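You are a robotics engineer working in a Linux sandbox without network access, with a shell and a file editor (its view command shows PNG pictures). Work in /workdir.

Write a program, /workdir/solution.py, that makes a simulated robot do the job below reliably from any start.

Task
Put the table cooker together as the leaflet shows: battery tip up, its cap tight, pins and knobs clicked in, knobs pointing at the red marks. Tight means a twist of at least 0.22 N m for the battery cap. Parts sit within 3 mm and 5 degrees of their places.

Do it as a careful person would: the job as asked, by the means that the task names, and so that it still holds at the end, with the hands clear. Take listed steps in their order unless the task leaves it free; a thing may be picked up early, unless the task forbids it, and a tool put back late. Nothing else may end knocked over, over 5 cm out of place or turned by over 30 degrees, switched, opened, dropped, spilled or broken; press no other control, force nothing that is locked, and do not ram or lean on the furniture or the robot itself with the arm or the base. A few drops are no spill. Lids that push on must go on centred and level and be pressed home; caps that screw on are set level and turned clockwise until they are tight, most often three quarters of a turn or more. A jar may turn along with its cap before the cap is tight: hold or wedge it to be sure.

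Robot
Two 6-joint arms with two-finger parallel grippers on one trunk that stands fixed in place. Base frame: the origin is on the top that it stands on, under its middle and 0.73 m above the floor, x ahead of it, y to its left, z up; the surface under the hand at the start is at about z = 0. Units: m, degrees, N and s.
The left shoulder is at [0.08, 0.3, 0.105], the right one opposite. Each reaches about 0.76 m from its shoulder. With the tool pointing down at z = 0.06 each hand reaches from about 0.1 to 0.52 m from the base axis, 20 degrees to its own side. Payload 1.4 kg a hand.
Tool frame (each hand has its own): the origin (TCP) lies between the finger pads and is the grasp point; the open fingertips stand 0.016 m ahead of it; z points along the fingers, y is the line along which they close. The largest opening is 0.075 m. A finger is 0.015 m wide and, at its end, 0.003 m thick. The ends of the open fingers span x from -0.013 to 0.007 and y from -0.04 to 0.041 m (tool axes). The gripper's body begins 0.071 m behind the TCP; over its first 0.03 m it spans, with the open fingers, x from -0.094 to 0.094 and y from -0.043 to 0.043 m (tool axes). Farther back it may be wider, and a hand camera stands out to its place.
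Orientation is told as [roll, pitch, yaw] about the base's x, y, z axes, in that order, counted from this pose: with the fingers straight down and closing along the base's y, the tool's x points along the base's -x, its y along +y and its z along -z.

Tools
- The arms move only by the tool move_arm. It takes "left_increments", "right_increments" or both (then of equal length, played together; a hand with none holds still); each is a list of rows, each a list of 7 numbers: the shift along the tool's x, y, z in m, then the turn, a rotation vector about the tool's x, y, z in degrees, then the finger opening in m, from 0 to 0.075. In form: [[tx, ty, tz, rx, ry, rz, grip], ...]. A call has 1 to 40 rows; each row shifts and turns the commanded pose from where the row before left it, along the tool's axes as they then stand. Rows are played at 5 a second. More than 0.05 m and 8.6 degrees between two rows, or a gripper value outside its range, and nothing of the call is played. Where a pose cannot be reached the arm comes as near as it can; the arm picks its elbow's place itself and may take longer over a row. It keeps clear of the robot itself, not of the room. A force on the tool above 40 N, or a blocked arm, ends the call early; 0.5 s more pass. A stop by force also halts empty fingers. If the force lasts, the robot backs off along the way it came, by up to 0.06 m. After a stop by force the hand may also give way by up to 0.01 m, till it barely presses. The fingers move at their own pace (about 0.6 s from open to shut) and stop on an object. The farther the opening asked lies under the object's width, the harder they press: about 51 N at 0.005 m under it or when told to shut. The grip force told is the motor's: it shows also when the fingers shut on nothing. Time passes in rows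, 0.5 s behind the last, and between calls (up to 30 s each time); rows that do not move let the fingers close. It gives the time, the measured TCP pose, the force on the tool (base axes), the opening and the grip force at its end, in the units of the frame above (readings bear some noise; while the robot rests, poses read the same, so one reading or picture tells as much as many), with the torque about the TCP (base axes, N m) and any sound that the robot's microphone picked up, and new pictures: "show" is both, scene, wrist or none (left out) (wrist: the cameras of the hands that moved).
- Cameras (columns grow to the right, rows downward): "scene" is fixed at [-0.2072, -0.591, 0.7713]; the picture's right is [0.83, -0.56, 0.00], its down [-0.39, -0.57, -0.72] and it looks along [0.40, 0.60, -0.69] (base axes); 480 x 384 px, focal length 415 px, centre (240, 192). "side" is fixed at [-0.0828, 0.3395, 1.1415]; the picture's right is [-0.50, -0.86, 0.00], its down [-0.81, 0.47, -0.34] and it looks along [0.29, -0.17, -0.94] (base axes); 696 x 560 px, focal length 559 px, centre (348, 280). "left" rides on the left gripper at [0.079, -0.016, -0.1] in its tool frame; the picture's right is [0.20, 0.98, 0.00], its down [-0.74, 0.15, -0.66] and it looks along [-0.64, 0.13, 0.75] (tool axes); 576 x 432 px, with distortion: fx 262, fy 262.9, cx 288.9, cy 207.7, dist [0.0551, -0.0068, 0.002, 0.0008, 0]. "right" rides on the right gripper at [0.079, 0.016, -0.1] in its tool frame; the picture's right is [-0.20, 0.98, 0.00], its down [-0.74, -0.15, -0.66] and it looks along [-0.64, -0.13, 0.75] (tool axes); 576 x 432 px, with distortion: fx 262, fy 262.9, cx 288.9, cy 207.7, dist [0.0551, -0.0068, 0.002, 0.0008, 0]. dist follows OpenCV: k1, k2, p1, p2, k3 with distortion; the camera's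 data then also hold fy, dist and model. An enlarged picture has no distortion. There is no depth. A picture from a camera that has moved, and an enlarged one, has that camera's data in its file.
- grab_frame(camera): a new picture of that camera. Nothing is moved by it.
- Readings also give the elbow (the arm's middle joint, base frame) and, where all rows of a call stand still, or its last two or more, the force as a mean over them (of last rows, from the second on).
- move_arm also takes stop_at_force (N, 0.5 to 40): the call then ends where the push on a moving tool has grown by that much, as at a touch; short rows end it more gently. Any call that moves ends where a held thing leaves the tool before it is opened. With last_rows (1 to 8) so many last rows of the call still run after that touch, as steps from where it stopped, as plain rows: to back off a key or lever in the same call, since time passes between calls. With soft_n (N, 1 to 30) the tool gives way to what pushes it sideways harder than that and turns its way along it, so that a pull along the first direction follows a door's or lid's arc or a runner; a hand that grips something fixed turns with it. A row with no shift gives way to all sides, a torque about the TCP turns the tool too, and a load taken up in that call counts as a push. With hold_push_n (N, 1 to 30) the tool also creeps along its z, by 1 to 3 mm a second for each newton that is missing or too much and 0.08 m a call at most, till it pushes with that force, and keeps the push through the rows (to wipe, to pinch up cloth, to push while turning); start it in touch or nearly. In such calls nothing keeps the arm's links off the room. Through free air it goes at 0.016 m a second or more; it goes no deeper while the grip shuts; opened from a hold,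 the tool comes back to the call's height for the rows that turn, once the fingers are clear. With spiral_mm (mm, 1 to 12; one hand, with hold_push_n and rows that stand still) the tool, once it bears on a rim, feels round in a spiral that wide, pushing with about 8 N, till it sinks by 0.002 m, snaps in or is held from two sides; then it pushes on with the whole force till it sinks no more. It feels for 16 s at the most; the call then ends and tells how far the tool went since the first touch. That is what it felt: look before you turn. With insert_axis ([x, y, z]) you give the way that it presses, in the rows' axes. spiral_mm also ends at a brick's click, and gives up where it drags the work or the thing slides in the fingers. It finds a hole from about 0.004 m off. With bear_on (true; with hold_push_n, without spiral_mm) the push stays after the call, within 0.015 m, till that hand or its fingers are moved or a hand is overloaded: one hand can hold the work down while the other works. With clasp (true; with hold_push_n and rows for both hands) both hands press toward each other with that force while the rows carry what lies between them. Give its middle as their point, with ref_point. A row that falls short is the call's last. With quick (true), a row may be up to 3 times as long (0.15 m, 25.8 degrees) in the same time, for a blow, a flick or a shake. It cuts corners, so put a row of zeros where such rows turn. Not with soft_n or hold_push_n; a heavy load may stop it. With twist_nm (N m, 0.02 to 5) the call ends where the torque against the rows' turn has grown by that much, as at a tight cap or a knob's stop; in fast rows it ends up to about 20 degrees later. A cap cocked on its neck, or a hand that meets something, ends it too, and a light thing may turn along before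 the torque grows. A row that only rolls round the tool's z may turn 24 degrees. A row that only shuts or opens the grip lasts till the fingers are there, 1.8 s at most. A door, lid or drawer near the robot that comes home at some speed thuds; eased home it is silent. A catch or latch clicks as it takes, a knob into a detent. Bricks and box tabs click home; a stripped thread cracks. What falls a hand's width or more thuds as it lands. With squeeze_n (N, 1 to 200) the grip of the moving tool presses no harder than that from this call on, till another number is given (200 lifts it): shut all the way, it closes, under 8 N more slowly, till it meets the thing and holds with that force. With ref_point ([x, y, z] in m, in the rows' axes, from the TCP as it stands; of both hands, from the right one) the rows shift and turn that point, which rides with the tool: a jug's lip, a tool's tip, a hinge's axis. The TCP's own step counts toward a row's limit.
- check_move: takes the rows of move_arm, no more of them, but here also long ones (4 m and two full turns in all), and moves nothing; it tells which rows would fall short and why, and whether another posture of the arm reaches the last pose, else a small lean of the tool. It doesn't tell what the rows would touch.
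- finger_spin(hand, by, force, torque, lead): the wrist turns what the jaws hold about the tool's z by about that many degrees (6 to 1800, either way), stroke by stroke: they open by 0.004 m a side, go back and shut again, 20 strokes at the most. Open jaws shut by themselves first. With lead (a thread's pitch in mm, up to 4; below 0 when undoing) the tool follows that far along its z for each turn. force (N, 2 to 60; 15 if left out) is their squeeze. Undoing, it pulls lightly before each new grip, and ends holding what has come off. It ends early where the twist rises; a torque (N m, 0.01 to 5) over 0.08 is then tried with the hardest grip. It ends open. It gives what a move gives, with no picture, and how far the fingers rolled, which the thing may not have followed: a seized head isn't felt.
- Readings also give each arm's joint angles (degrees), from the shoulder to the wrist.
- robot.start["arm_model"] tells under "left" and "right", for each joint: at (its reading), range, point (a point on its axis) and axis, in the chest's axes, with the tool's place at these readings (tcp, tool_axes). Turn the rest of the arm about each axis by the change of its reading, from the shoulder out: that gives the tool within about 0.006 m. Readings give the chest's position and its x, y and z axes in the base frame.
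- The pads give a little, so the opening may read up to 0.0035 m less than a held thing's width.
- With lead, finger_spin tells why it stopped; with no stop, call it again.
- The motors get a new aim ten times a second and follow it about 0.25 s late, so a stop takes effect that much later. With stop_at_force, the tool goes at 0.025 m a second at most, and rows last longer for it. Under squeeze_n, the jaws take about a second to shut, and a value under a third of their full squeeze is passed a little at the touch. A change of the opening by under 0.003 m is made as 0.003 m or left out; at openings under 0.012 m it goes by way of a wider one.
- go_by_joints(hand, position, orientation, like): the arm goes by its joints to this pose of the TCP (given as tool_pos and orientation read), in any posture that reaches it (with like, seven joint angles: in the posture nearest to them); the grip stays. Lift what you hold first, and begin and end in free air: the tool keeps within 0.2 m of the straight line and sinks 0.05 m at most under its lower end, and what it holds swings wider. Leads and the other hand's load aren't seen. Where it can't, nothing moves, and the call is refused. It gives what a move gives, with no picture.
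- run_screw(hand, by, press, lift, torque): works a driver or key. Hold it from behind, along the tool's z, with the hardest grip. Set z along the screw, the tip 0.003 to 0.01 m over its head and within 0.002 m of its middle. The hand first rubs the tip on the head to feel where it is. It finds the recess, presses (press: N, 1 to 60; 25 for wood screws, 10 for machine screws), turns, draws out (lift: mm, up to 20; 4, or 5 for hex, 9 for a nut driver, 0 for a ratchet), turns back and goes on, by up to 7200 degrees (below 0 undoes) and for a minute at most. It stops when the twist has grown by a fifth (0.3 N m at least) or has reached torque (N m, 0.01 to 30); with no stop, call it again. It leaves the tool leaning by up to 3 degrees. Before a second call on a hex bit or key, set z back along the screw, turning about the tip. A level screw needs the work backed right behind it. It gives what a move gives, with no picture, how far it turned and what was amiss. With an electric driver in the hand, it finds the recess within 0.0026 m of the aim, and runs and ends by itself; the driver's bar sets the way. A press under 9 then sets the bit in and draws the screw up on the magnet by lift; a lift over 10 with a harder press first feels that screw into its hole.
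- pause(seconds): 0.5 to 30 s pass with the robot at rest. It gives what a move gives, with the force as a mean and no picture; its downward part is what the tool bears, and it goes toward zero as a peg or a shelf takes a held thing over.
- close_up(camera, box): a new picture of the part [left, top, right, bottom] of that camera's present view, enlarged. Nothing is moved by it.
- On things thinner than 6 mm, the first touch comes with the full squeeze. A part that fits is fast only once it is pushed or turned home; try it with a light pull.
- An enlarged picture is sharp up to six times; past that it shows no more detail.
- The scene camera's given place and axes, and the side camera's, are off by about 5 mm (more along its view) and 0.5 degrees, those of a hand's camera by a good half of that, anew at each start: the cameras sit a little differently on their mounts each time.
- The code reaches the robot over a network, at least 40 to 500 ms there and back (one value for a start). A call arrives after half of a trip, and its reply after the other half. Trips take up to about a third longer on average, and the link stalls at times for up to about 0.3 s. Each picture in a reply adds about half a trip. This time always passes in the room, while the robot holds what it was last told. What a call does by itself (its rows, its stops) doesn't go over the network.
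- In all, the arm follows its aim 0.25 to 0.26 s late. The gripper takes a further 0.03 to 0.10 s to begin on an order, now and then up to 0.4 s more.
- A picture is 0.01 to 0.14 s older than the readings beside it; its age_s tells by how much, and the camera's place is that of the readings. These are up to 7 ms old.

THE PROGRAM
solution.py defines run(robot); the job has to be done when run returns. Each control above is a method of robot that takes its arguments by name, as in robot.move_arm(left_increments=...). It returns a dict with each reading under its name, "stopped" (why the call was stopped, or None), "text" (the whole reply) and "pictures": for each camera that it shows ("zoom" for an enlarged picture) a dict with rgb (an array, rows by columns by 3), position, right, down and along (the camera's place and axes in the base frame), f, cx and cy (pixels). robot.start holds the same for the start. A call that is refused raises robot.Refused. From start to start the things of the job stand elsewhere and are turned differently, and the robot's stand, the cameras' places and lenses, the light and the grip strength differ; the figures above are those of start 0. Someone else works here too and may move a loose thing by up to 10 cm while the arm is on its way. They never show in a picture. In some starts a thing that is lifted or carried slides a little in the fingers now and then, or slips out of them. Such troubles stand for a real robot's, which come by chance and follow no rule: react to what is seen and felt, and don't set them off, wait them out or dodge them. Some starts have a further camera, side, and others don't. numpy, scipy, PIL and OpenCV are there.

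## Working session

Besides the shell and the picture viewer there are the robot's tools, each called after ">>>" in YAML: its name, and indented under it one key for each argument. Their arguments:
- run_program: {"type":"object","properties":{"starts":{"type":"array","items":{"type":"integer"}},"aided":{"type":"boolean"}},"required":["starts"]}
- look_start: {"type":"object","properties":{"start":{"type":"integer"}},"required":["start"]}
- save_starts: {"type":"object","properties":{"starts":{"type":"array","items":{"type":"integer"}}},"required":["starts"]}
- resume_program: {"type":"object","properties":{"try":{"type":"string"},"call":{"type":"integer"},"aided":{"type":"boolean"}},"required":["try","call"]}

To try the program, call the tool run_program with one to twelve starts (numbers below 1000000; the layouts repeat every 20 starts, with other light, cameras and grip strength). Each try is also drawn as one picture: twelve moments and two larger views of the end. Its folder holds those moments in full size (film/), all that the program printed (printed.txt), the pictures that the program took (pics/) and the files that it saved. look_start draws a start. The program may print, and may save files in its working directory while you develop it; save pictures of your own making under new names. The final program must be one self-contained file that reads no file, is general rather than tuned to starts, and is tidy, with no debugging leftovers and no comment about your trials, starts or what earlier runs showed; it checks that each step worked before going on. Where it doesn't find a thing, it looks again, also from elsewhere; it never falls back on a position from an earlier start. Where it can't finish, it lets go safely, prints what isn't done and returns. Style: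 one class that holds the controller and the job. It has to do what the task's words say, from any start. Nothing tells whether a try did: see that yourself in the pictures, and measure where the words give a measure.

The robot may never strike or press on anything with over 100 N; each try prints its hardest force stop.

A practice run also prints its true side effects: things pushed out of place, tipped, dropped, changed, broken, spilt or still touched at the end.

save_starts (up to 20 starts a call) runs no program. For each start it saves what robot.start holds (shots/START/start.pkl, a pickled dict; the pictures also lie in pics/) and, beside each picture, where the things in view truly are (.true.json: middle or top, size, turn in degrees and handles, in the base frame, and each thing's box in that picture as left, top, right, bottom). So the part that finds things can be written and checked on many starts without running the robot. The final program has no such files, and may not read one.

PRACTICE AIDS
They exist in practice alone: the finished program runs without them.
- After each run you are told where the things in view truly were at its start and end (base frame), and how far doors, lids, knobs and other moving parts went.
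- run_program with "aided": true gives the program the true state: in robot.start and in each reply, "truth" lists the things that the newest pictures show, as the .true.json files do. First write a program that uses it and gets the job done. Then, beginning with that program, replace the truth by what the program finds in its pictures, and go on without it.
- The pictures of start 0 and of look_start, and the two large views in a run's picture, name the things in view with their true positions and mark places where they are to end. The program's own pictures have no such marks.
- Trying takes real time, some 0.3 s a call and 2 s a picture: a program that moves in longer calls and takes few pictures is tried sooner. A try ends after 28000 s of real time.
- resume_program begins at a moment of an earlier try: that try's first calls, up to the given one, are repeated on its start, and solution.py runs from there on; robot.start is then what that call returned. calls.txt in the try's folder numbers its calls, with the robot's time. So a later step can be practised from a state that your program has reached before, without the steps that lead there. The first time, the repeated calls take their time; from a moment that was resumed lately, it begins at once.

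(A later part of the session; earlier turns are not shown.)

```bash
cd /workdir/dev; cat src/7_survey.py; cat dev_run.py; cat cfg.json; cat sur.py | head -80
```

```text
    # ------------------------------------------------------------ viewpoints

    def viewpoints(self, arm, targets, near, far, steep=40, count=60):
        """Free postures from which the camera sees one of the targets clear of the hand."""
        uniform, tries = self.random.uniform, 6000
        target = targets[self.random.integers(len(targets), size=tries)]
        rise = np.arcsin(uniform(np.sin(steep * DEG), 1, tries))
        eye = (pose(p=target) @ turn(2, uniform(-np.pi, np.pi, tries)) @ turn(1, np.pi / 2 + rise)
               @ shift(z=-uniform(near, far, tries)) @ turn(2, uniform(-np.pi, np.pi, tries))
               @ turn(0, uniform(-24, -8, tries) * DEG) @ turn(1, uniform(-15, 15, tries) * DEG))
        q, room = self.postures(arm, eye @ inv(arm.mount))
        good = np.flatnonzero(room > 4 * DEG)[:3 * count]
        if len(good):
            gap, height = self.clearance(arm, q[good], arm.grip, self.load(arm))
            good = good[(gap > .02) & (height > self.headroom)][:count]
        return q[good], eye[good]

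    def visit(self, arm, q):
        """Go to a viewpoint; tells whether the arm got there."""
        with suppress(RuntimeError):
            self.travel(arm, q, 5)
            return True
        return False

    def visible(self, arm, q, points, skip=(), screened=True):
        """Which points the hand's camera shows in a posture."""
        tool = forward(arm.root, q)
        eye = tool @ arm.mount
        shown = inside(arm.lens, project(arm.lens, apply(inv(eye), points)), 4)
        scenery = [(SHAPES[thing.kind], thing.T) for thing in self.things(skip)]
        scenery += [(finger_shapes(arm.grip) + [PALM], tool), (BASE_PLATES, np.eye(4))]
        if screened:
            scenery.append((self.room.screens, self.room.T @ shift(y=.008)))
        shown[shown] = in_sight(scenery, points[shown], eye[:3, 3])
        balls = np.vstack([self.robot_balls(arm), self.arm_balls(arm, q)[:-len(LINK_BALLS[-1])]])
        shown[shown] = clear_of_balls(balls, points[shown], eye[:3, 3])
        return shown

    # ------------------------------------------------------------ calibration

    def find_large(self, view, solids, slack):
        """Search a whole picture for the cooker or the rack; slack is the camera's doubt in degrees."""
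        best = Record(score=0)
        for T in spot_large(view, solids):
            doubt = spread(8, (slack, slack, 5)) + spread(2, slack, inv(T) @ view.T)
            found = fit(view, solids, T, T, doubt, widths=(7, 5, 3, 2, 1.2), spacing=4)
            found.score *= np.sqrt(likeness(view, solids, found.T))
            best = max(best, found, key=lambda f: f.score)
        return best

    def glimpse_cooker(self):
        """A first idea of the cooker's place, from the fixed cameras."""
        found = []
        for camera in ('scene', 'side'):
            if camera in self.robot.start['pictures']:
                picture = self.call('grab_frame', camera=camera)['pictures'][camera]
                view = make_view(picture, told_pose(picture))
                view.wood = wood_shade([view])
                found.append(self.find_large(view, SHAPES['cooker'], .6))
        best = max(found, key=lambda f: f.score)
        self.cooker.T = upright(best.T) if best.score > .3 else None

    def calibrate(self, arm):
        """Look at the cooker and the fingers from varied postures, to learn the arm's true geometry."""
        solids, visited = SHAPES['cooker'], [self.joints(arm)]
        marks = grid((-.08, .09), (-.16, .08), .04, TOP * MM + MM).reshape(-1, 3)
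        for _ in range(14):
            if len(arm.cooker_sights) == 6:
                return
            known = self.cooker.T is not None
            targets = apply(self.cooker.T, marks) if known else grid((.2, .5), (0, .4), .05).reshape(-1, 3)
            q, _ = self.viewpoints(arm, targets[[len(targets) // 2]], .2, .3 if arm is self.left else .5, 35)
            novelty = norm(q[:, None] - visited, axis=2).min(1)
            shown = np.array([self.visible(arm, p, targets).mean() for p in q])
            visited.append(q[np.argmax(np.minimum(novelty, 1.6) * np.minimum(shown, .85) ** 2)])
            if not self.visit(arm, visited[-1]):
                continue
            wide = self.wide_view(arm)
            self.sight_fingers(arm, wide)
            found = self.sight_cooker(arm, wide)
            if found:
                arm.cooker_sights.append((wide.reading, inv(wide.T) @ found.T, found.doubt))
                self.solve_calibration(found.T)
        if len(arm.cooker_sights) < 4:
            raise RuntimeError(f'the {arm.side} camera cannot make out the cooker')

    def wide_view(self, arm):
        view = self.picture(arm)
        self.wide_views.append(view)
        arm.wood = view.wood = wood_shade([v for v in self.wide_views if v.arm is arm][:6])
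        return view

    def sight_fingers(self, arm, view):
        """Measure where the camera sits on the hand from the outline of the open fingers."""
        solids, T = finger_shapes(OPEN), self.tool(arm)
        for _, start in slide(view, solids, T, 12, cell=2):
            found = fit(view, solids, start, T, spread(3, .3, arm.mount), widths=(4, 3, 2, 1.5, 1, 1), spacing=4)
            if found.score > .65:
                arm.finger_sights.append((inv(view.T) @ found.T, found.doubt))

    def sight_cooker(self, arm, view):
        """The cooker's pose as a camera that is not yet calibrated sees it."""
        solids, hand = SHAPES['cooker'], self.scenery(arm)[-1:]
        best = Record(score=0)
        if self.cooker.T is not None:
            doubt = spread(10, 2) + spread(5, 4, inv(self.cooker.T) @ view.T)
            for _, T in slide(view, solids, self.cooker.T, 42, hand, count=2):
                found = fit(view, solids, T, self.cooker.T, doubt, hand, (10, 7, 5, 3, 2, 1.2), 4)
                best = max(best, found, key=lambda f: f.score)
        if best.score < .6:
            best = self.find_large(view, solids, 3)
            if best.score < .3:
                return None
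        close = self.picture(arm, corners(solids, best.T))
        found = fit(close, solids, best.T, best.T, spread(10, 3), hand, (4, 3, 2, 1.3, 1, 1))
        found.T = view.T @ inv(close.T) @ found.T
        view.reading = close.reading
        return found if found.score > .55 else None

    def solve_calibration(self, seen):
        """Fit the joints' zeros, the mounts of cameras and arms and the cooker's place to all sights so far."""
        guess = upright(seen)
        per_arm = np.repeat([.6 * DEG, 2.3 * DEG, 3 * MM, .3 * DEG, 2.5 * MM, .6 * DEG], [3, 3, 3, 3, 3, 2])
        scale = np.r_[.1, .1, .2, per_arm, per_arm]

        def geometry(arm, zero, mount, home_error, lean):
            # The readings are nearly right about where the hand stands in its home posture.
            root = nudge(arm.told_root, np.r_[0, 0, 0, lean, 0])
            drift = (forward(root, arm.home + zero) - forward(arm.told_root, arm.home))[:3, 3]
            return zero, nudge(arm.told_mount, mount), pose(p=home_error - drift) @ root

        def unpack(x):
            x = x * scale
            return guess @ shift(*x[:2]) @ turn(2, x[2]), [
                geometry(arm, *np.split(own, [6, 12, 15])) for arm, own in zip(self.arms, x[3:].reshape(2, -1))]

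        def stacked(sights, slack):
            *values, T, doubt = map(np.array, zip(*sights))
            doubt = doubt + [spread(*slack, inv(U)) for U in T]
            return *values, T, inv(np.linalg.cholesky(doubt))

        cooker_sights = [a.cooker_sights and stacked(a.cooker_sights, (.5, .15)) for a in self.arms]
        finger_sights = [a.finger_sights and stacked(a.finger_sights, (.1, .02)) for a in self.arms]

        def misfit(x):
            cooker, arms = unpack(x)
            residuals = [x]
            for arm, (zero, mount, root), of_cooker, of_fingers in zip(self.arms, arms, cooker_sights, finger_sights):
                if of_cooker:
                    readings, T, whiten = of_cooker
                    error = offset(T, inv(forward(root, readings + zero) @ mount) @ cooker)
                    residuals.append((whiten @ error[..., None]).ravel())
                if of_fingers:
                    T, whiten = of_fingers
                    residuals.append((whiten @ offset(T, inv(mount))[..., None]).ravel())
            return np.concatenate(residuals)

        solution = least_squares(misfit, 0 * scale, loss='soft_l1', f_scale=2)
        self.cooker.T, arms = unpack(solution.x)
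        for arm, geometry in zip(self.arms, arms):
            arm.zero, arm.mount, arm.root = geometry
        return solution.fun[len(scale):]

    def prepare(self):
        """Draw both hands in and up, then calibrate both arms."""
        for arm in self.arms:
            self.move(arm, self.paced(arm, [np.r_[arm.reading[0], PARK[1:]], arm.park]))
        self.glimpse_cooker()
        for arm in self.arms:
            self.calibrate(arm)

from debug import *
import glob,json
class Quit(Exception): pass
class D(Debug):
    FITS=False
    TRACE=('fit_part','pick','put','approach','sight_part','sight_seat','insert','feed','feel_round','press','tighten','check_seat','set_down','search','recover','advance','touch_up','clear_hands')
    def solve_calibration(s,seen):
        r=super().solve_calibration(seen);s.log('CAL',P(s.cooker.T),'rms',np.sqrt((r*r).mean()).round(2),'max',abs(r).max().round(1))
    def match(s,view,kind,guesses,*a,**k):
        f=super().match(view,kind,guesses,*a,**k);who=sys._getframe(1).f_code.co_name
        if who=='check_seat': s.log(f'SEATED {kind} v{view.n} score {f.score:.2f}',(offset(guesses[0],f.T)*UN).round(1))
        elif s.clutter is not None: s.log(f'match {kind} v{view.n} merit {f.merit:.2f} score {f.score:.2f}')
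        return f
    def traced(s,name,f):
        return super().traced(name,f) if name not in('pick','put','approach','tighten') else (lambda *m:super(D,s).traced(name,lambda:f(*m))())
    def plan(s,part,*a):
        t=time.process_time();m=super().plan(part,*a)
        s.log('PLAN',m.source.part.name,s.daring or '', f"{m.arm.side} final={m.final} c{m.cost:.1f} t{np.arccos(-m.grasp.T[2,2])/DEG*np.sign(-m.grasp.T[2,0]):.0f} {P(m.take)} -> {P(m.put)}",f'cpu {time.process_time()-t:.0f}');return m
    def plan_held(s,*a):
        m=super().plan_held(*a);s.log('PLAN held',f'final={m.final} c{m.cost:.1f} {P(m.put)}');return m
    def plan_turning(s,*a):
        m=super().plan_turning(*a);s.log('PLAN turn',f'{m.arm.side} stroke {m.stroke/DEG:.0f} t{np.arccos(-m.grasp.T[2,2])/DEG*np.sign(-m.grasp.T[2,0]):.0f}');return m
    def sweep(s,arm,tools,*a,**k):
        T=s.tool(arm);r=super().sweep(arm,tools,*a,**k)
        if k: s.log('STROKE',r,f'turned {-yaw_of(s.tool(arm)@inv(T))/DEG:.1f}','T',s.reply[arm.side+'_torque'],'F',s.reply[arm.side+'_contact_force'],'q',arm.reading/DEG)
        return r
    def realign(s,arm):
        q=arm.reading;super().realign(arm);d=abs(arm.reading-q).max()/DEG
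        if d>1.5: s.log('REALIGN',(arm.reading-q)/DEG)
    def settle(s,arm,target,*a):
        n=s.n;e=super().settle(arm,target,*a);s.log(f'settle x{s.n-n}',(e*UN).round(1),'sag',arm.sag/DEG);return e
    def lower(s,arm,place,h,**k):
        r=super().lower(arm,place,h,**k);s.log(f'lower {h*1e3:.1f} -> {r*1e3:.1f}',(offset(place,s.tool(arm)@arm.hold)*UN).round(1),'F',s.reply[arm.side+'_contact_force']);return r
    def sight_load(s,arm):
        h=arm.hold;r=super().sight_load(arm);G=inv(arm.grasp.T)
        s.log('load change',(offset(h,arm.hold)*UN).round(1),'vs plan (tool)',((arm.hold-G)[:3,3]*1e3).round(1),'opening',round(s.opening(arm)*1e3,1));return r
    def set_grip(s,arm,o):
        super().set_grip(arm,o);s.log('grip',round(o*1e3,1),round(s.opening(arm)*1e3,1),s.reply[arm.side+'_gripper_force'])
    def relax(s,arm):
        if sys._getframe(1).f_code.co_name=='press': s.log('pressed F',s.reply[arm.side+'_contact_force'],'lead',(arm.aim-arm.reading)/DEG)
        super().relax(arm)
    def call(s,control,**k):
        if time.time()-s.t0>s.limit: raise Quit('real time limit')
        try: r=CookerJob.call(s,control,**k)
        except RuntimeError as e: s.log('STOPPED refused',e);raise
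        s.n+=1
        if r.get('stopped'): s.log('STOPPED',r['stopped'])
        extra={a:b for a,b in r.items() if not a.startswith(('left_','right_','chest','pictures','text','truth','clock','stopped','left j','right j','taken','stops so','head pan')) and 'times;' not in a}
        if extra and control!='check_move': s.log('EXTRA',extra)
        if control=='check_move' and 'short' in r['text']: s.log('CHECKMOVE',r['text'][:250].replace('\n',' '))
        return r
def run(robot):
    cfg=json.load(open('/workdir/dev/cfg.json'));start=int(os.getcwd().split('start')[1].split('_')[0]);cfg={**cfg,**cfg.get(str(start),{})};D.limit=cfg.get('limit',1e9)
    if cfg.get('from'):
        j=load(glob.glob(f'/workdir/runs/{cfg["from"][0]}*start{start}')[0]+f'/ck_{cfg["from"][1]}.pkl',D,robot);j.reply=dict(j.reply,**robot.start)
    else: j=D(robot)
    try:
        if not cfg.get('from'): j.prepare();j.survey();j.checkpoint('survey')
        for p in j.things(): j.log('FOUND',short(p))
        for e in cfg.get('exp',[]):
            import exper;getattr(exper,e)(j)
        for i in cfg.get('only',range(19)):
            try:
                if not j.finished(j.parts[i]): j.fit_part(j.parts[i]);j.checkpoint(f'{i:02d}')
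            except RuntimeError as e:
                print(e)
                if not cfg.get('go_on'): break
        j.clear_hands()
    except Exception: j.log(traceback.format_exc());print(traceback.format_exc()[-200:])
    print('not done:',[i for i,p in enumerate(j.parts) if not j.finished(p) and i in cfg.get('only',range(19))],f'real {time.time()-j.t0:.0f}');j.flush()
{"limit": 1700, "go_on": 1, "61": {"only": [13, 14, 15, 17]}, "62": {"exp": ["seek"], "only": [15, 13, 14]}, "63": {"exp": ["seek"], "only": [1, 13, 14, 2]}, "64": {"exp": ["seek"], "only": [13, 14, 18]}, "66": {"only": [13, 14, 0, 8, 9]}, "69": {"only": [13, 14, 3, 4, 5, 6, 7]}}from debug import *
S=np.array([[14,33,-108,46],[23,0,0,42],[3,10,-32,38.]]);Hs=np.array([[82,-17,-114,18],[-2,52,-60,13],[-77,52,-65,14],[-40,10,-63,54],[3,47,-24,4],[-12,-39,-149,24.]])
def surrogate(side,Q):
    Q=Q*([1]*6 if side=='left' else [-1,1,1,1,-1,-1]);fr=links(np.eye(4),Q);Ti=inv(fr[-1])
    body=[(apply(fr[0],s[None,:3]*MM)[:,0],s[3]) for s in S]+[(apply(fr[1],np.array([[a,0,13]])*MM)[:,0],52) for a in np.linspace(16,220,8)]
    P=np.stack([apply(Ti,p[:,None])[:,0] for p,r in body],1)*1e3;R=np.array([r for p,r in body]);H=np.vstack([Hs,Hs[1:]*[1,-1,1,1]])
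    return (norm(P[:,:,None]-H[:,:3],axis=3)-H[:,3]-R[:,None]).min((1,2))
if __name__=='__main__':
  os.chdir('/tmp');j=load('/workdir/runs/019_start61/ck_15.pkl');p=j.parts[17];s=j.site(p,p.T,'source');arm=j.right;out=[]
  for g in range(len(s.grasps)):
    if s.costs[1,g,0]<np.inf:
        c0=s.costs[1,g,0];j.check_site(s,1,g);q=inverse(arm.root,raised(s.tools[g,0],np.array([0,.5,1])*s.rise))[0]-arm.zero;G=s.grasps[g].T
        out.append((round(surrogate('right',q).min()),round(own_gap(links(np.eye(4),q),hand_balls(s.grasps[g].opening)).min()*1e3),round(c0,1),round(s.costs[1,g,0],1),round(np.arccos(-G[2,2])/DEG*np.sign(-(G@turn(2,0))[2,0])),(q[0]/DEG).round()))
  for o in sorted(out,key=lambda o:-o[0])[:25]: print(*o)
```

```bash
cd /workdir/dev; cat src/4_vision.py; cat debug.py; cat lg.py; cat ed.py; cat pl.py
```

```text
# ---------------------------------------------------------------- pictures

def told_pose(picture):
    u, _, v = np.linalg.svd(np.c_[picture['right'], picture['down'], picture['along']])
    return pose(u @ v, picture['position'])


def make_view(picture, T, wood=None):
    """A picture with its lens and the camera's pose T."""
    tones = np.log(picture['rgb'].astype(np.float32) + 20)
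    return Record(rgb=picture['rgb'], tones=tones, T=T, size=np.array(tones.shape[1::-1]),
                  f=np.array([picture['f'], picture.get('fy') or picture['f']]),
                  centre=np.array([picture['cx'], picture['cy']]), dist=picture.get('dist'),
                  blurred={}, wood=wood, labels=None)


def project(view, points):
    """Pixels of points in the camera's frame."""
    depth = np.maximum(points[..., 2], .4 * norm(points[..., :2], axis=-1) + 1e-6)
    x, y = points[..., 0] / depth, points[..., 1] / depth
    if view.dist is not None:
        k1, k2, p1, p2, k3 = view.dist
        r = x * x + y * y
        gain = 1 + np.minimum(r, 3) * (k1 + np.minimum(r, 3) * (k2 + np.minimum(r, 3) * k3))
        x, y = x * gain + 2 * p1 * x * y + p2 * (r + 2 * x * x), y * gain + p1 * (r + 2 * y * y) + 2 * p2 * x * y
    return view.centre + view.f * np.stack([x, y], -1)


def unproject(view, pixels):
    """Rays through pixels, in the camera's frame."""
    rays = np.ones(np.shape(pixels)[:-1] + (3,))
    rays[..., :2] = (pixels - view.centre) / view.f
    for _ in range(6):
        rays[..., :2] += .9 * (pixels - project(view, rays)) / view.f
    return rays


def inside(view, pixels, border=0):
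    return ((pixels > border) & (pixels < view.size - border)).all(-1)


def sample(image, pixels):
    grid = np.atleast_3d(pixels).reshape(-1, pixels.shape[-2], 2).astype(np.float32) - .5
    values = cv2.remap(image, grid[..., 0], grid[..., 1], cv2.INTER_LINEAR, borderMode=cv2.BORDER_REPLICATE)
    return values.reshape(pixels.shape[:-1] + image.shape[2:])


def on_level(view, pixels, z):
    """Where the rays through pixels meet the level z."""
    rays = unproject(view, pixels) @ view.T[:3, :3].T
    return view.T[:3, 3] + rays * (z - view.T[2, 3]) / np.minimum(rays[..., 2:], -1e-3)


def smoothed(view, sigma):
    if sigma not in view.blurred:
        view.blurred[sigma] = cv2.GaussianBlur(view.tones, (0, 0), sigma)
    return view.blurred[sigma]


def model_edges(view, solids, T, scenery, spacing, border=4):
    """Pixels, normals, edge numbers and pose derivatives of the edges that show of solids at T."""
    eye, to_camera = apply(inv(T), view.T[:3, 3]), inv(view.T) @ T
    step = spacing * max(box_distance(*bounds(solids), eye), .08) / view.f[0]
    P, tangents, numbers = outline(solids, eye, step)
    keep = inside(view, project(view, apply(to_camera, P)), border)
    keep[keep] = in_sight([(solids, T), *scenery], apply(T, P[keep]), view.T[:3, 3])
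    P, tangents, seen = P[keep], tangents[keep], apply(to_camera, P[keep])
    pixels = project(view, seen)
    G = np.stack([project(view, seen + 1e-5 * axis) - pixels for axis in to_camera[:3, :3].T], -1) / 1e-5
    normals = np.einsum('nij,nj->ni', G, tangents)[:, ::-1] * [-1, 1]
    normals /= norm(normals, axis=1)[:, None] + 1e-9
    g = np.einsum('ni,nij->nj', normals, G)
    return Record(pixels=pixels, normals=normals, numbers=numbers[keep], J=np.c_[g, np.cross(P, g)], points=P)


def picture_edges(view, edges, width):
    """Offsets and strengths of the four likeliest picture edges along each model normal."""
    steps = np.arange(-int(3 * width) - 5, int(3 * width) + 6)
    lines = edges.pixels[:, None] + steps[:, None] * edges.normals[:, None]
    aside = edges.normals[:, None, ::-1] * [1, -1]
    tones = sum(sample(smoothed(view, .7 if width < 3 else 1.2), lines + a * aside) for a in (-1.5, 0, 1.5))
    slope = norm(tones[:, 2:] - tones[:, :-2], axis=2) / 6
    a, b, c = slope[:, :-2], slope[:, 1:-1], slope[:, 2:]
    peak = (b > a) & (b >= c)
    offsets = steps[2:-2] + np.where(peak, .5 * (a - c) / np.minimum(a - 2 * b + c, -1e-9), 0)
    strengths = peak * b * b / (b * b + .025 ** 2)
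    best = np.argsort(-strengths * np.exp(-.12 * (offsets / width) ** 2), 1)[:, :4]
    return np.take_along_axis(offsets, best, 1), np.take_along_axis(strengths, best, 1)


def rival_edges(edges, spacing):
    """Offsets along each normal of other model edges that run alongside."""
    near = cKDTree(edges.pixels).query(edges.pixels, min(16, len(edges.pixels)))[1]
    D, n = edges.pixels[near] - edges.pixels[:, None], edges.normals[:, None]
    alongside = ((edges.numbers[near] != edges.numbers[:, None]) & (abs((edges.normals[near] * n).sum(2)) > .9)
                 & (abs(D[..., 0] * n[..., 1] - D[..., 1] * n[..., 0]) < .6 * spacing))
    offsets = np.where(alongside, (D * n).sum(2), 1e3)
    return np.take_along_axis(offsets, np.argsort(abs(offsets), 1)[:, :3], 1)


def fit(view, solids, T, prior, doubt, scenery=(), widths=(8, 5, 3, 2, 1.3, 1), spacing=6):
    """Move solids from T onto the picture's edges, given a prior pose and its covariance."""
    weight = inv(doubt)
    for width in widths:
        edges = model_edges(view, solids, T, scenery, spacing)
        if len(edges.pixels) < 12:
            return Record(T=T, score=0, doubt=doubt)
        offsets, strengths = picture_edges(view, edges, width)
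        rivals, J, step, pull = rival_edges(edges, spacing), edges.J, np.zeros(6), weight @ offset(prior, T)
        for _ in range(8):
            misses = offsets - (J @ step)[:, None]
            own = np.exp(-.5 * (misses / width) ** 2)
            others = np.exp(-.5 * ((misses[..., None] - rivals[:, None]) / width) ** 2).sum(2)
            votes = strengths * own / (own + others + .3)
            total = votes.sum(1) + 1e-12
            weighted = J.T * np.minimum(total, .8) / (2 * width * width)
            step = np.linalg.solve(weighted @ J + weight, weighted @ ((votes * offsets).sum(1) / total) - pull)
        T = nudge(T, step)
    return Record(T=T, score=(strengths * own).max(1).mean(), doubt=inv(weighted @ J + weight))


def slide(view, solids, T, reach, scenery=(), cell=3, count=1):
    """The best (score, pose) pairs among sideways shifts of up to reach pixels."""
    edges = model_edges(view, solids, T, scenery, 2 * cell, -reach // 2)
    if len(edges.pixels) < 12:
        return []
    small = cv2.resize(smoothed(view, .6 * cell), None, fx=1 / cell, fy=1 / cell, interpolation=cv2.INTER_AREA)
    gx, gy = cv2.Sobel(small, -1, 1, 0) / 8, cv2.Sobel(small, -1, 0, 1) / 8
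    xx, yy, xy = (gx * gx).sum(2), (gy * gy).sum(2), (gx * gy).sum(2)
    r = int(reach / cell) + 1
    fields = [np.pad(g / (xx + yy + .02 ** 2), 2 * r + 2) for g in (xx - yy, 2 * xy, .3 * (xx + yy))]
    scores = np.zeros((2 * r + 1, 2 * r + 1), np.float32)
    for (u, v), (a, b) in zip((edges.pixels / cell).astype(int) + r + 2, edges.normals):
        window = np.s_[v:v + 2 * r + 1, u:u + 2 * r + 1]
        scores += fields[0][window] * (a * a - b * b) + fields[1][window] * (2 * a * b) + fields[2][window]
    peaks = np.argwhere(scores == cv2.dilate(scores, np.ones((5, 5))))
    middle, found = edges.pixels.mean(0), []
    for v, u in sorted(peaks, key=lambda i: -scores[tuple(i)])[:count]:
        rays = unproject(view, np.array([middle, middle + cell * np.array([u - r, v - r])]))
        moved = view.T @ swing(*rays) @ inv(view.T) @ T
        found.append((scores[v, u] / len(edges.pixels), moved))
    return found


"""development wrapper: logs, overlays, checkpoints"""
import sys,os,time,pickle,traceback,functools,subprocess
os.environ.setdefault('OMP_NUM_THREADS','1');os.environ.setdefault('OPENBLAS_NUM_THREADS','1')
import job
from job import *
cv2.setNumThreads(1)
np.set_printoptions(precision=2,suppress=True,linewidth=220)
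PAL=np.array([(200,160,110),(255,255,255),(0,0,0),(255,255,0),(255,120,0),(255,0,0),(0,0,255),(130,70,60)],np.uint8)
UN=np.array([1e3]*3+[1/DEG]*3)
def gam(a,g=.65): return (255*(a/255.)**g).astype(np.uint8)
def draw(view,solids,T,scenery=(),im=None,col=(0,255,0),px=8):
    if im is None: im=gam(view.rgb)
    for u,v in model_edges(view,solids,T,scenery,px).pixels-.5: cv2.circle(im,(int(u*16),int(v*16)),9,col,-1,cv2.LINE_AA,4)
    return im
def P(T): return f'[{T[0,3]*1e3:.1f} {T[1,3]*1e3:.1f} {T[2,3]*1e3:.1f} yaw {yaw_of(T)/DEG:.1f} tilt {np.arccos(np.clip(T[2,2],-1,1))/DEG:.1f}]'
def short(x):
    if isinstance(x,Record):
        if hasattr(x,'side'): return x.side
        if hasattr(x,'name'): return x.name+(P(x.T) if x.T is not None else '')
        if hasattr(x,'rgb'): return f'view{getattr(x,"n","")}'
        if hasattr(x,'score'): return f'fit({x.score:.2f} {P(x.T) if hasattr(x,"T") else ""})'
        return 'rec('+','.join(f'{k}={short(v)}' for k,v in vars(x).items())+')'
    if isinstance(x,np.ndarray): return P(x) if x.shape==(4,4) else str(x) if x.size<13 else f'arr{x.shape}'
    if isinstance(x,(list,tuple)): return '('+','.join(map(short,x))+')' if len(x)<7 else f'list{len(x)}'
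    if isinstance(x,float): return f'{x:.4g}'
    return str(x)
def slim(v):
    for k in('tones','labels'): setattr(v,k,None)
    v.blurred={};return v
def fatten(v): v.tones=np.log(v.rgb.astype(np.float32)+20);return v
class Debug(CookerJob):
    TRACE=()
    def __init__(s,robot,state=None):
        s.n=0;s.f=open('log.txt','a');s.depth=0;s.t0=time.time();s.shown=None;os.makedirs('ov',exist_ok=True)
        if state is None: super().__init__(robot)
        else:
            s.__dict__.update(state);s.robot=robot
            for v in s.wide_views: fatten(v)
        if not hasattr(job,'fit0'): job.fit0=job.fit
        def fit(view,solids,T,prior,doubt,scenery=(),*a,**k):
            f=job.fit0(view,solids,T,prior,doubt,scenery,*a,**k);name=next((k for k,v in SHAPES.items() if v is solids),'other')
            if s.FITS: s.log(f'fit {name} v{getattr(view,"n","")} {f.score:.2f} {P(f.T)} d={offset(prior,f.T)*UN}')
            if hasattr(view,'n'):
                if s.shown is None or s.shown[0] is not view: s.flush();s.shown=(view,{})
                key=(name,tuple((f.T[:3,3]*30).round()))
                if key not in s.shown[1] or s.shown[1][key][0]<f.score: s.shown[1][key]=(f.score,solids,f.T,scenery)
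            return f
        job.fit=fit
        for name in s.TRACE: setattr(s,name,s.traced(name,getattr(s,name)))
    FITS=True
    def flush(s):
        if s.shown:
            v,F=s.shown;im=gam(v.rgb)
            for (sc,S,T,sce),col in zip(sorted(F.values(),key=lambda f:-f[0]),[(0,255,0),(255,0,255),(0,255,255)]): draw(v,S,T,sce,im,col)
            cv2.putText(im,str(v.n),(4,16),0,.55,(255,0,0),2);cv2.imwrite(f'ov/{v.n:04d}.jpg',im[:,:,::-1],[1,92]);s.shown=None
    def traced(s,name,f):
        def g(*a,**k):
            s.log(f'> {name} '+' '.join(map(short,a))+' '+' '.join(f'{x}={short(y)}' for x,y in k.items()));s.depth+=1;t=time.process_time()
            try: r=f(*a,**k)
            except Exception as e: s.depth-=1;s.log(f'! {name}: {e!r}');raise
            s.depth-=1;t=time.process_time()-t
            if r is not None or t>3: s.log(f'< {name} {short(r)} cpu {t:.1f}')
            return r
        return g
    def log(s,*a): print(f'{s.n:4d} '+' '*s.depth+' '.join(map(str,a)),file=s.f,flush=True)
    def call(s,control,**k):
        r=super().call(control,**k);s.n+=1
        t=r.get('text','')
        if r.get('stopped'): s.log('STOPPED',r['stopped'])
        if control in('finger_spin',) or 'sound' in t.lower() or 'heard' in t.lower(): s.log('TEXT',{a:b for a,b in r.items() if not a.startswith(('left_','right_','chest','pictures','text','truth'))})
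        return r
    def picture(s,arm,points=None):
        v=super().picture(arm,points);v.n=s.n;s.flush();s.shown=(v,{})
        if s.clutter is not None:
            os.makedirs('snap',exist_ok=True);st={k:x for k,x in s.__dict__.items() if k not in('robot','f','shown','depth','t0','examined','chart','wide_views') and not callable(x)};st['reply']={k:x for k,x in s.reply.items() if k!='pictures'};st['wide_views']=[]
            pickle.dump((st,slim(Record(**vars(v)))),open(f'snap/{s.n:04d}.pkl','wb'))
        return v
    def checkpoint(s,name):
        keep=[(v,v.tones,v.labels,v.blurred) for v in s.wide_views]
        for v in s.wide_views: slim(v)
        st={k:v for k,v in s.__dict__.items() if k not in('robot','f','shown','depth','t0','examined') and not callable(v)};st['reply']={k:v for k,v in s.reply.items() if k!='pictures'}
        pickle.dump(st,open(f'ck_{name}.pkl','wb'));s.log('CHECKPOINT',name,f'real {time.time()-s.t0:.0f} cpu {time.process_time():.0f} clock {s.reply["clock"]}')
        for v,a,b,c in keep: v.tones,v.labels,v.blurred=a,b,c
def load(path,cls=Debug,robot=None): return cls(robot,pickle.load(open(path,'rb')))
def chart_image(j,f=2):
    w=j.chart[...,0]+1e-9;im=np.stack([j.chart[...,1]/w*255,j.chart[...,1]/w*255,255*(w>1e-6)],-1);C=CELLS.reshape(-1,3)+.004*Z
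    for S,T,c in [(j.room.screens,j.room.T,(255,0,0))]+[(SHAPES[t.kind],t.T,(0,200,0)) for t in j.things()]:
        m=(distance(S,apply(inv(T),C))<.003).reshape(w.shape);im[m]=.4*im[m]+.6*np.array(c)
    if j.clutter is not None: im[j.clutter<0]=(255,0,255)
    return cv2.resize(im[::-1,::-1].astype(np.uint8),None,fx=f,fy=f,interpolation=0)
def snap(run,n,cls=Debug):
    import glob
    st,v=pickle.load(open(glob.glob(f'/workdir/runs/{run}')[0]+f'/snap/{n:04d}.pkl','rb'));j=cls(None,st);fatten(v);j.picture=lambda arm,points=None:v;return j,v
import sys,glob,re
"""lg.py RUN [first last] [-v]: compact log"""
d=glob.glob(f'/workdir/runs/{sys.argv[1]}')[0];A=[a for a in sys.argv[2:] if a[0]!='-'];a,b=(int(A[0]),int(A[1])) if A else (0,9999);v='-v' in sys.argv
last=''
for l in open(d+'/log.txt'):
    m=re.match(r'\s*(\d+) \s*(.*)',l)
    if not m or not a<=int(m[1])<=b: continue
    t=re.sub(r' +',' ',m[2]).replace('[ ','[');t=re.sub(r' cpu [\d.]+$','',t)
    if re.match("EXTRA {'(taken|stops so|head pan, tilt': .[-0-9., ]*.})|TEXT",t): continue
    t=t.replace('hand out of reach, approached as far as the arm can','OOR');t=re.sub(r'stopped in row.*limit at|\(the readings.*','',t)
    if v:
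        if re.match('FOUND|> sight|EASE|CAL|CHECK|> (adv|pick|put|feed|insert|check|press|feel|set_d)|< (adv|put|fit_p|feed)',t): continue
        t=re.sub(r' sag .*','',t)
    else:
        if not re.match('PLAN|SEATED|STROKE|TRIAL|! |STOPPED|TEXT|EXTRA|< pick False|< feel|> search|< sight_part None',t): continue
        if t.startswith('!') and t.split(':',1)[1]==last: continue
        if t.startswith('!'): last=t.split(':',1)[1]
        else: last=''
        t=re.sub(r' \[.*-> .*','',t) if t.startswith('PLAN') else re.sub(r'SEATED \D+(v\d+) score',r'chk \1',t).replace('RuntimeError','')
    print(m[1],t[:200],end='\n' if v else ' | ')
print()
def sub(name,old,new,count=1):
    import glob
    f=glob.glob(f'/workdir/dev/src/{name}*.py')[0];s=open(f).read();assert s.count(old)>=1,(name,old);assert count!=1 or s.count(old)==1,('many',old)
    open(f,'w').write(s.replace(old,new))
def between(name,start,end,new):
    import glob
    f=glob.glob(f'/workdir/dev/src/{name}*.py')[0];s=open(f).read();a=s.index(start);b=s.index(end,a+1) if end else len(s)
    open(f,'w').write(s[:a]+new+s[b:])
import sys,os,glob;sys.path.insert(0,'/workdir/dev');os.chdir('/tmp')
from debug import *
def show(m):
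    G=m.grasp.T
    return f"{m.arm.side[0]}{'' if m.final else '>top' if m.target.T[2,3]>.05 else '>stage'} c{m.cost:.1f} "+('E' if abs(G[2,1])>.9 else f"t{np.arccos(-G[2,2])/DEG*np.sign(-G[2,0]):.0f}")
def state(d):
    j=load(d+'/ck_survey.pkl')
    j.daring=0;j.cap_tight=False;j.cooker.seen=[];j.rack.seen=[]
    for p in j.parts: p.setbacks=np.zeros((2,len(GRASPS[p.kind]),1));p.last=None
    for a in j.arms: a.barred=[]
    for p,(k,x,y,z,a) in zip(j.parts,STEPS): p.seat=shift(x*MM,y*MM,z*MM)@turn(2,a*DEG);p.T=laid_down(k,p.T) if k in PINS else upright(p.T,0 if k!='pot rest' else .004)
    return j
if __name__=='__main__':
  only=eval(sys.argv[2]) if len(sys.argv)>2 else range(19);quiet=len(sys.argv)>3
  for d in sorted(glob.glob(f'/workdir/runs/{sys.argv[1]}*')):
    if not os.path.exists(d+'/ck_survey.pkl'): continue
    j=state(d);out=[]
    for i,p in enumerate(j.parts):
        o=f'{i}:';t=time.time();worst=0
        for _ in range(4*(i in only)):
            try: m=j.plan(p)
            except RuntimeError: o+=' NONE';worst=99;break
            if j.daring: o+=f' DARE{j.daring*1e3}';worst=99
            w=m.source.part;worst=max(worst,m.cost)
            if w.kind==p.kind: w.T,p.T=p.T,w.T;w=p
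            else: o+=' clear '+w.kind
            w.T=m.target.T;o+=' '+show(m)
            if m.final: break
        p.T=j.cooker.T@p.seat;p.done=True
        if i==14 and i in only:
            m=j.plan_turning(p);G=m.grasp.T;o+=f' turn {m.arm.side[0]} t{np.arccos(-G[2,2])/DEG*np.sign(-G[2,0]):.0f} {m.stroke/DEG:.0f}'
        if i in only and (not quiet or worst>float(sys.argv[3])): out.append(o+(f' ({time.time()-t:.0f}s)' if time.time()-t>4 else ''))
    print(d[-2:],' | '.join(out),flush=True)
```

```bash
cd /workdir/runs; grep -h "SEATED" 01[5-9]*/log.txt | sed 's/^ *[0-9]* *//; s/  */ /g' | sort | awk '{print}' | cut -c8-90 | sed 's/ v[0-9]* score//' | grep -v "^cap\|^battery" | head -120 | paste - - | column -t -s$'\t'
```

```text
bash: column: command not found
```

```bash
cd /workdir/dev; cat src/2_solids.py | head -120; cat src/5_colour.py | sed -n 1,75p
```

```text
# ---------------------------------------------------------------- solids

def turned(profile, colour, at=(0, 0), smooth=()):
    """Solid of revolution; the smooth corners of its profile show only as an outline."""
    V, at = np.array(profile, float) * MM, np.array([*at, 0]) * MM
    r, z = V[:, 0].max(), V[:, 1]
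    return Record(profile=V, at=at, smooth=smooth, colour=colour, planes=None,
                  low=at + [-r, -r, z.min()], high=at + [r, r, z.max()])


def tube(inner, outer, bottom, top, chamfer=0, inner_chamfer=0, foot_chamfer=0):
    corners = [(inner, bottom), (outer - foot_chamfer, bottom), (outer, bottom + foot_chamfer),
               (outer, top - chamfer), (outer - chamfer, top), (inner + inner_chamfer, top),
               (inner, top - inner_chamfer)]
    return list(dict.fromkeys(corners))


def block(points, colour=None, creases=True):
    """Convex solid; each edge is held as its two ends and the normals of its two faces."""
    P = np.array(points, float) * MM
    hull = ConvexHull(P)
    normals = hull.equations[:, :3]
    edges = [[P[face[k - 1]], P[face[k - 2]], normals[i], normals[j]]
             for i, face in enumerate(hull.simplices) for k, j in enumerate(hull.neighbors[i])
             if j > i and normals[i] @ normals[j] < .9999]
    edges = np.array(edges)
    return Record(profile=None, planes=np.unique(hull.equations.round(7), axis=0), edges=edges,
                  sharp=creases & ((edges[:, 2] * edges[:, 3]).sum(1) < .9), colour=colour,
                  low=P.min(0), high=P.max(0))


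def keep_edges(solid, which):
    solid.edges, solid.sharp = solid.edges[which], solid.sharp[which]


def joined(first, second):
    """Two blocks that share a face, without the seam between them."""
    ends = [cKDTree(s.edges[:, :2].reshape(-1, 3)) for s in (second, first)]
    for s, other in zip((first, second), ends):
        keep_edges(s, other.query(s.edges[:, :2])[0].max(1) > 1e-6)
    return [first, second]


def patch(corners, z, colour=None):
    """A flat mark on a level face."""
    s = block([(x, y, z + d) for x, y in corners for d in (-.02, .02)], colour)
    keep_edges(s, s.edges[:, :2, 2].min(1) > z * MM)
    return s


def box(xs, ys, zs, chamfer=0):
    sides = np.array([xs, ys, zs], float)
    inset = sides + [chamfer, -chamfer]
    return [p for k in range(3) for p in product(*np.where(np.arange(3)[:, None] == k, sides, inset))]


def slab(xs, ys, zs, radius, bevel):
    """Corners of a box with rounded upright edges and a bevelled top."""
    centres = [(xs[1] - radius, ys[1] - radius), (xs[0] + radius, ys[1] - radius),
               (xs[0] + radius, ys[0] + radius), (xs[1] - radius, ys[0] + radius)]
    levels = [(radius, zs[0]), (radius, zs[1] - bevel), (radius - bevel, zs[1])]
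    return [(x + r * np.cos(a), y + r * np.sin(a), z) for k, (x, y) in enumerate(centres)
            for a in np.linspace(k, k + 1, 5) * np.pi / 2 for r, z in levels]


def plate(polygon, half_thickness, chamfer):
    """For each corner of a polygon in x and z, the four corners of a chamfered plate."""
    P = np.array(polygon, float)
    D = np.roll(P, -1, 0) - P
    N = D[:, ::-1] * [-1, 1] / norm(D, axis=1)[:, None]
    M = np.roll(N, 1, 0)
    inset = P + chamfer * (N + M) / (1 + (N * M).sum(1))[:, None]
    return np.array([[(x, s * y, z) for (x, z), y in ((p, half_thickness - chamfer), (q, half_thickness))
                      for s in (1, -1)] for p, q in zip(P, inset)])


def moved(solids, T):
    """Copies of solids at an upright pose."""
    copies = [Record(**vars(s)) for s in solids]
    for s in copies:
        if s.profile is None:
            s.planes = s.planes @ inv(T)
            s.edges = np.concatenate([apply(T, s.edges[:, :2]), s.edges[:, 2:] @ T[:3, :3].T], 1)
            ends = apply(T, list(product(*zip(s.low, s.high))))
            s.low, s.high = ends.min(0), ends.max(0)
        else:
            step = apply(T, s.at) - s.at
            s.at, s.low, s.high = s.at + step, s.low + step, s.high + step
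    return copies


def bounds(solids):
    return np.min([s.low for s in solids], 0), np.max([s.high for s in solids], 0)


def box_distance(low, high, points):
    return norm(np.maximum(np.maximum(low - points, points - high), 0), axis=-1)


def distance(solids, points):
    """Signed distance of points from the solids; a lower bound where they are far off."""
    best = np.full(len(points), np.inf)
    for s in solids:
        d = box_distance(s.low, s.high, points)
        near = d < .07
        if s.profile is None:
            outside = (points[near] @ s.planes[:, :3].T + s.planes[:, 3]).max(1)
            d[near] = np.where(outside > 0, np.maximum(outside, d[near]), outside)
        else:
            local = points[near] - s.at
            P = np.c_[norm(local[:, :2], axis=1), local[:, 2]][:, None] - s.profile
            D = np.roll(s.profile, -1, 0) - s.profile
            t = np.clip((P * D).sum(2) / (D * D).sum(1), 0, 1)
            crossed = ((P[..., 1] >= 0) != (P[..., 1] >= D[:, 1])) & (
                (P[..., 0] * D[:, 1] - P[..., 1] * D[:, 0]) * D[:, 1] < 0)
            d[near] = norm(P - t[..., None] * D, axis=2).min(1) * (1 - 2 * (crossed.sum(1) % 2))
        best = np.minimum(best, d)
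    return best


COLOURS = ('wood', 'light', 'dark', 'brass', 'copper', 'red', 'blue', 'brown')


def shades(view):
    """Brightness, redness and blueness of each pixel."""
    tones = np.log(cv2.GaussianBlur(view.rgb.astype(np.float32), (0, 0), 1) + 4)
    return np.stack([tones.mean(2), tones[..., 0] - tones[..., 1], tones[..., 2] - tones[..., 1]], -1)


def wood_shade(views):
    """The shade of the table top as one camera shows it."""
    S = np.vstack([shades(view)[::4, ::4].reshape(-1, 3) for view in views])
    return np.median(S[(S[:, 0] > 3.8) & (abs(S[:, 1] - .3) < .18) & (abs(S[:, 2] + .5) < .28)], 0)


def colours(view):
    """For each pixel its index in COLOURS, judged against the table top."""
    if view.labels is None:
        bright, red, blue = np.moveaxis(shades(view) - view.wood, -1, 0)
        warm = red + .55 * blue
        wood = ((abs(blue) < .12) & (abs(warm) < .06) & (bright > -.8)).astype(np.float32)
        window = (int(.35 * view.f[0]) | 1,) * 2
        bright = bright - cv2.blur(bright * wood, window) / (cv2.blur(wood, window) + .003)
        view.labels = np.select(
            [(warm > .3) & (blue > -.6 * warm + .2), (warm > .15) & (red > .22), (blue < -.3) & (warm < -.1),
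             blue > .6, (bright < -.35) & (blue > .14), blue > .16, warm > .055],
            [5, 4, 3, 6, 2, 1, 7]).astype(np.uint8)
    return view.labels


def colour_at(view, pixels):
    u, v = np.moveaxis(np.clip(pixels, 0, view.size - 1).astype(int), -1, 0)
    return colours(view)[v, u]


def corners(solids, T):
    return apply(T, list(product(*zip(*bounds(solids)))))


def likeness(view, solids, T, scenery=()):
    """How well the picture's colours match solids at T, from 0 to 1."""
    frame = project(view, apply(inv(view.T), corners(solids, T)))
    low, high = np.maximum(frame.min(0) - 3, 0), np.minimum(frame.max(0) + 3, view.size)
    if (high - low).min() < 4:
        return 0
    pixels = np.stack(np.meshgrid(*np.linspace(low, high, 44).T), -1).reshape(-1, 2)
    eye, ends = view.T[:3, 3], apply(view.T, 2 * unproject(view, pixels))
    hits = [cast(S, apply(inv(U), eye), (ends - eye) @ U[:3, :3]) for S, U in [(solids, T), *scenery]]
    depths, which = np.array([t for t, _ in hits]), hits[0][1]
    wanted = np.array([COLOURS.index(s.colour) if s.colour else -1 for s in solids] + [-1])[which]
    own, bare = (wanted >= 0) & (depths.argmin(0) == 0), depths.min(0) == 1
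    if own.sum() < 20:
        return 0
    found = colour_at(view, pixels)
    spill = (found[bare] == np.bincount(wanted[own]).argmax()).sum()
    return (found == wanted)[own].sum() / (own.sum() + spill)


def blobs(view, mask):
    """Middle, least and greatest width of each patch of the mask that has wood around it."""
    mask = cv2.morphologyEx(mask.astype(np.uint8), cv2.MORPH_OPEN, np.ones((2, 2)))
    found = []
    for contour in cv2.findContours(cv2.dilate(mask, np.ones((3, 3))), cv2.RETR_CCOMP, cv2.CHAIN_APPROX_NONE)[0]:
        pixels = contour[:, 0] + .5
        if -cv2.contourArea(contour, True) < 35:
            continue
        outward = pixels - pixels.mean(0)
        around = pixels + 4 * outward / (norm(outward, axis=1)[:, None] + 1e-9)
        bare = ((colour_at(view, around) == 0) & inside(view, around)).mean()
        (x, y), sides, _ = cv2.minAreaRect((on_level(view, pixels, 8 * MM)[:, :2] / MM).astype(np.float32))
        centre, sides = np.array([x, y, 8]) * MM, np.sort(sides) * MM
        away = norm(centre - view.T[:3, 3])
        if bare > .2 and away < min(.6, 1.7 * view.T[2, 3]):
            found.append(Record(centre=centre, width=sides[0] - 1.5 * away / view.f[0], length=sides[1], bare=bare))
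    return found
```

```bash
cd /workdir/runs; grep -H "SEATED" 01[6-9]*/log.txt | sed 's/_start/ s/; s#/log.txt: *[0-9]* *SEATED##; s/  */ /g; s/ v[0-9]* score//' | sort -k3,4 | grep -v " cap \| battery " | cut -c1-80 | head -90
```

```text
019 s61 collar 0.81 [ 0.7 -0. -1.4 -1.3 1.1 0. ]
019 s62 collar 0.81 [ 0.4 0.7 -0.9 0.3 -0.5 0. ]
019 s63 copper pin 0.83 [ 1.4 -0.7 -0. -1.2 -2.5 -0. ]
019 s64 red knob 0.71 [ 0.1 -0.2 2.1 0.8 -0.5 0.3]
```

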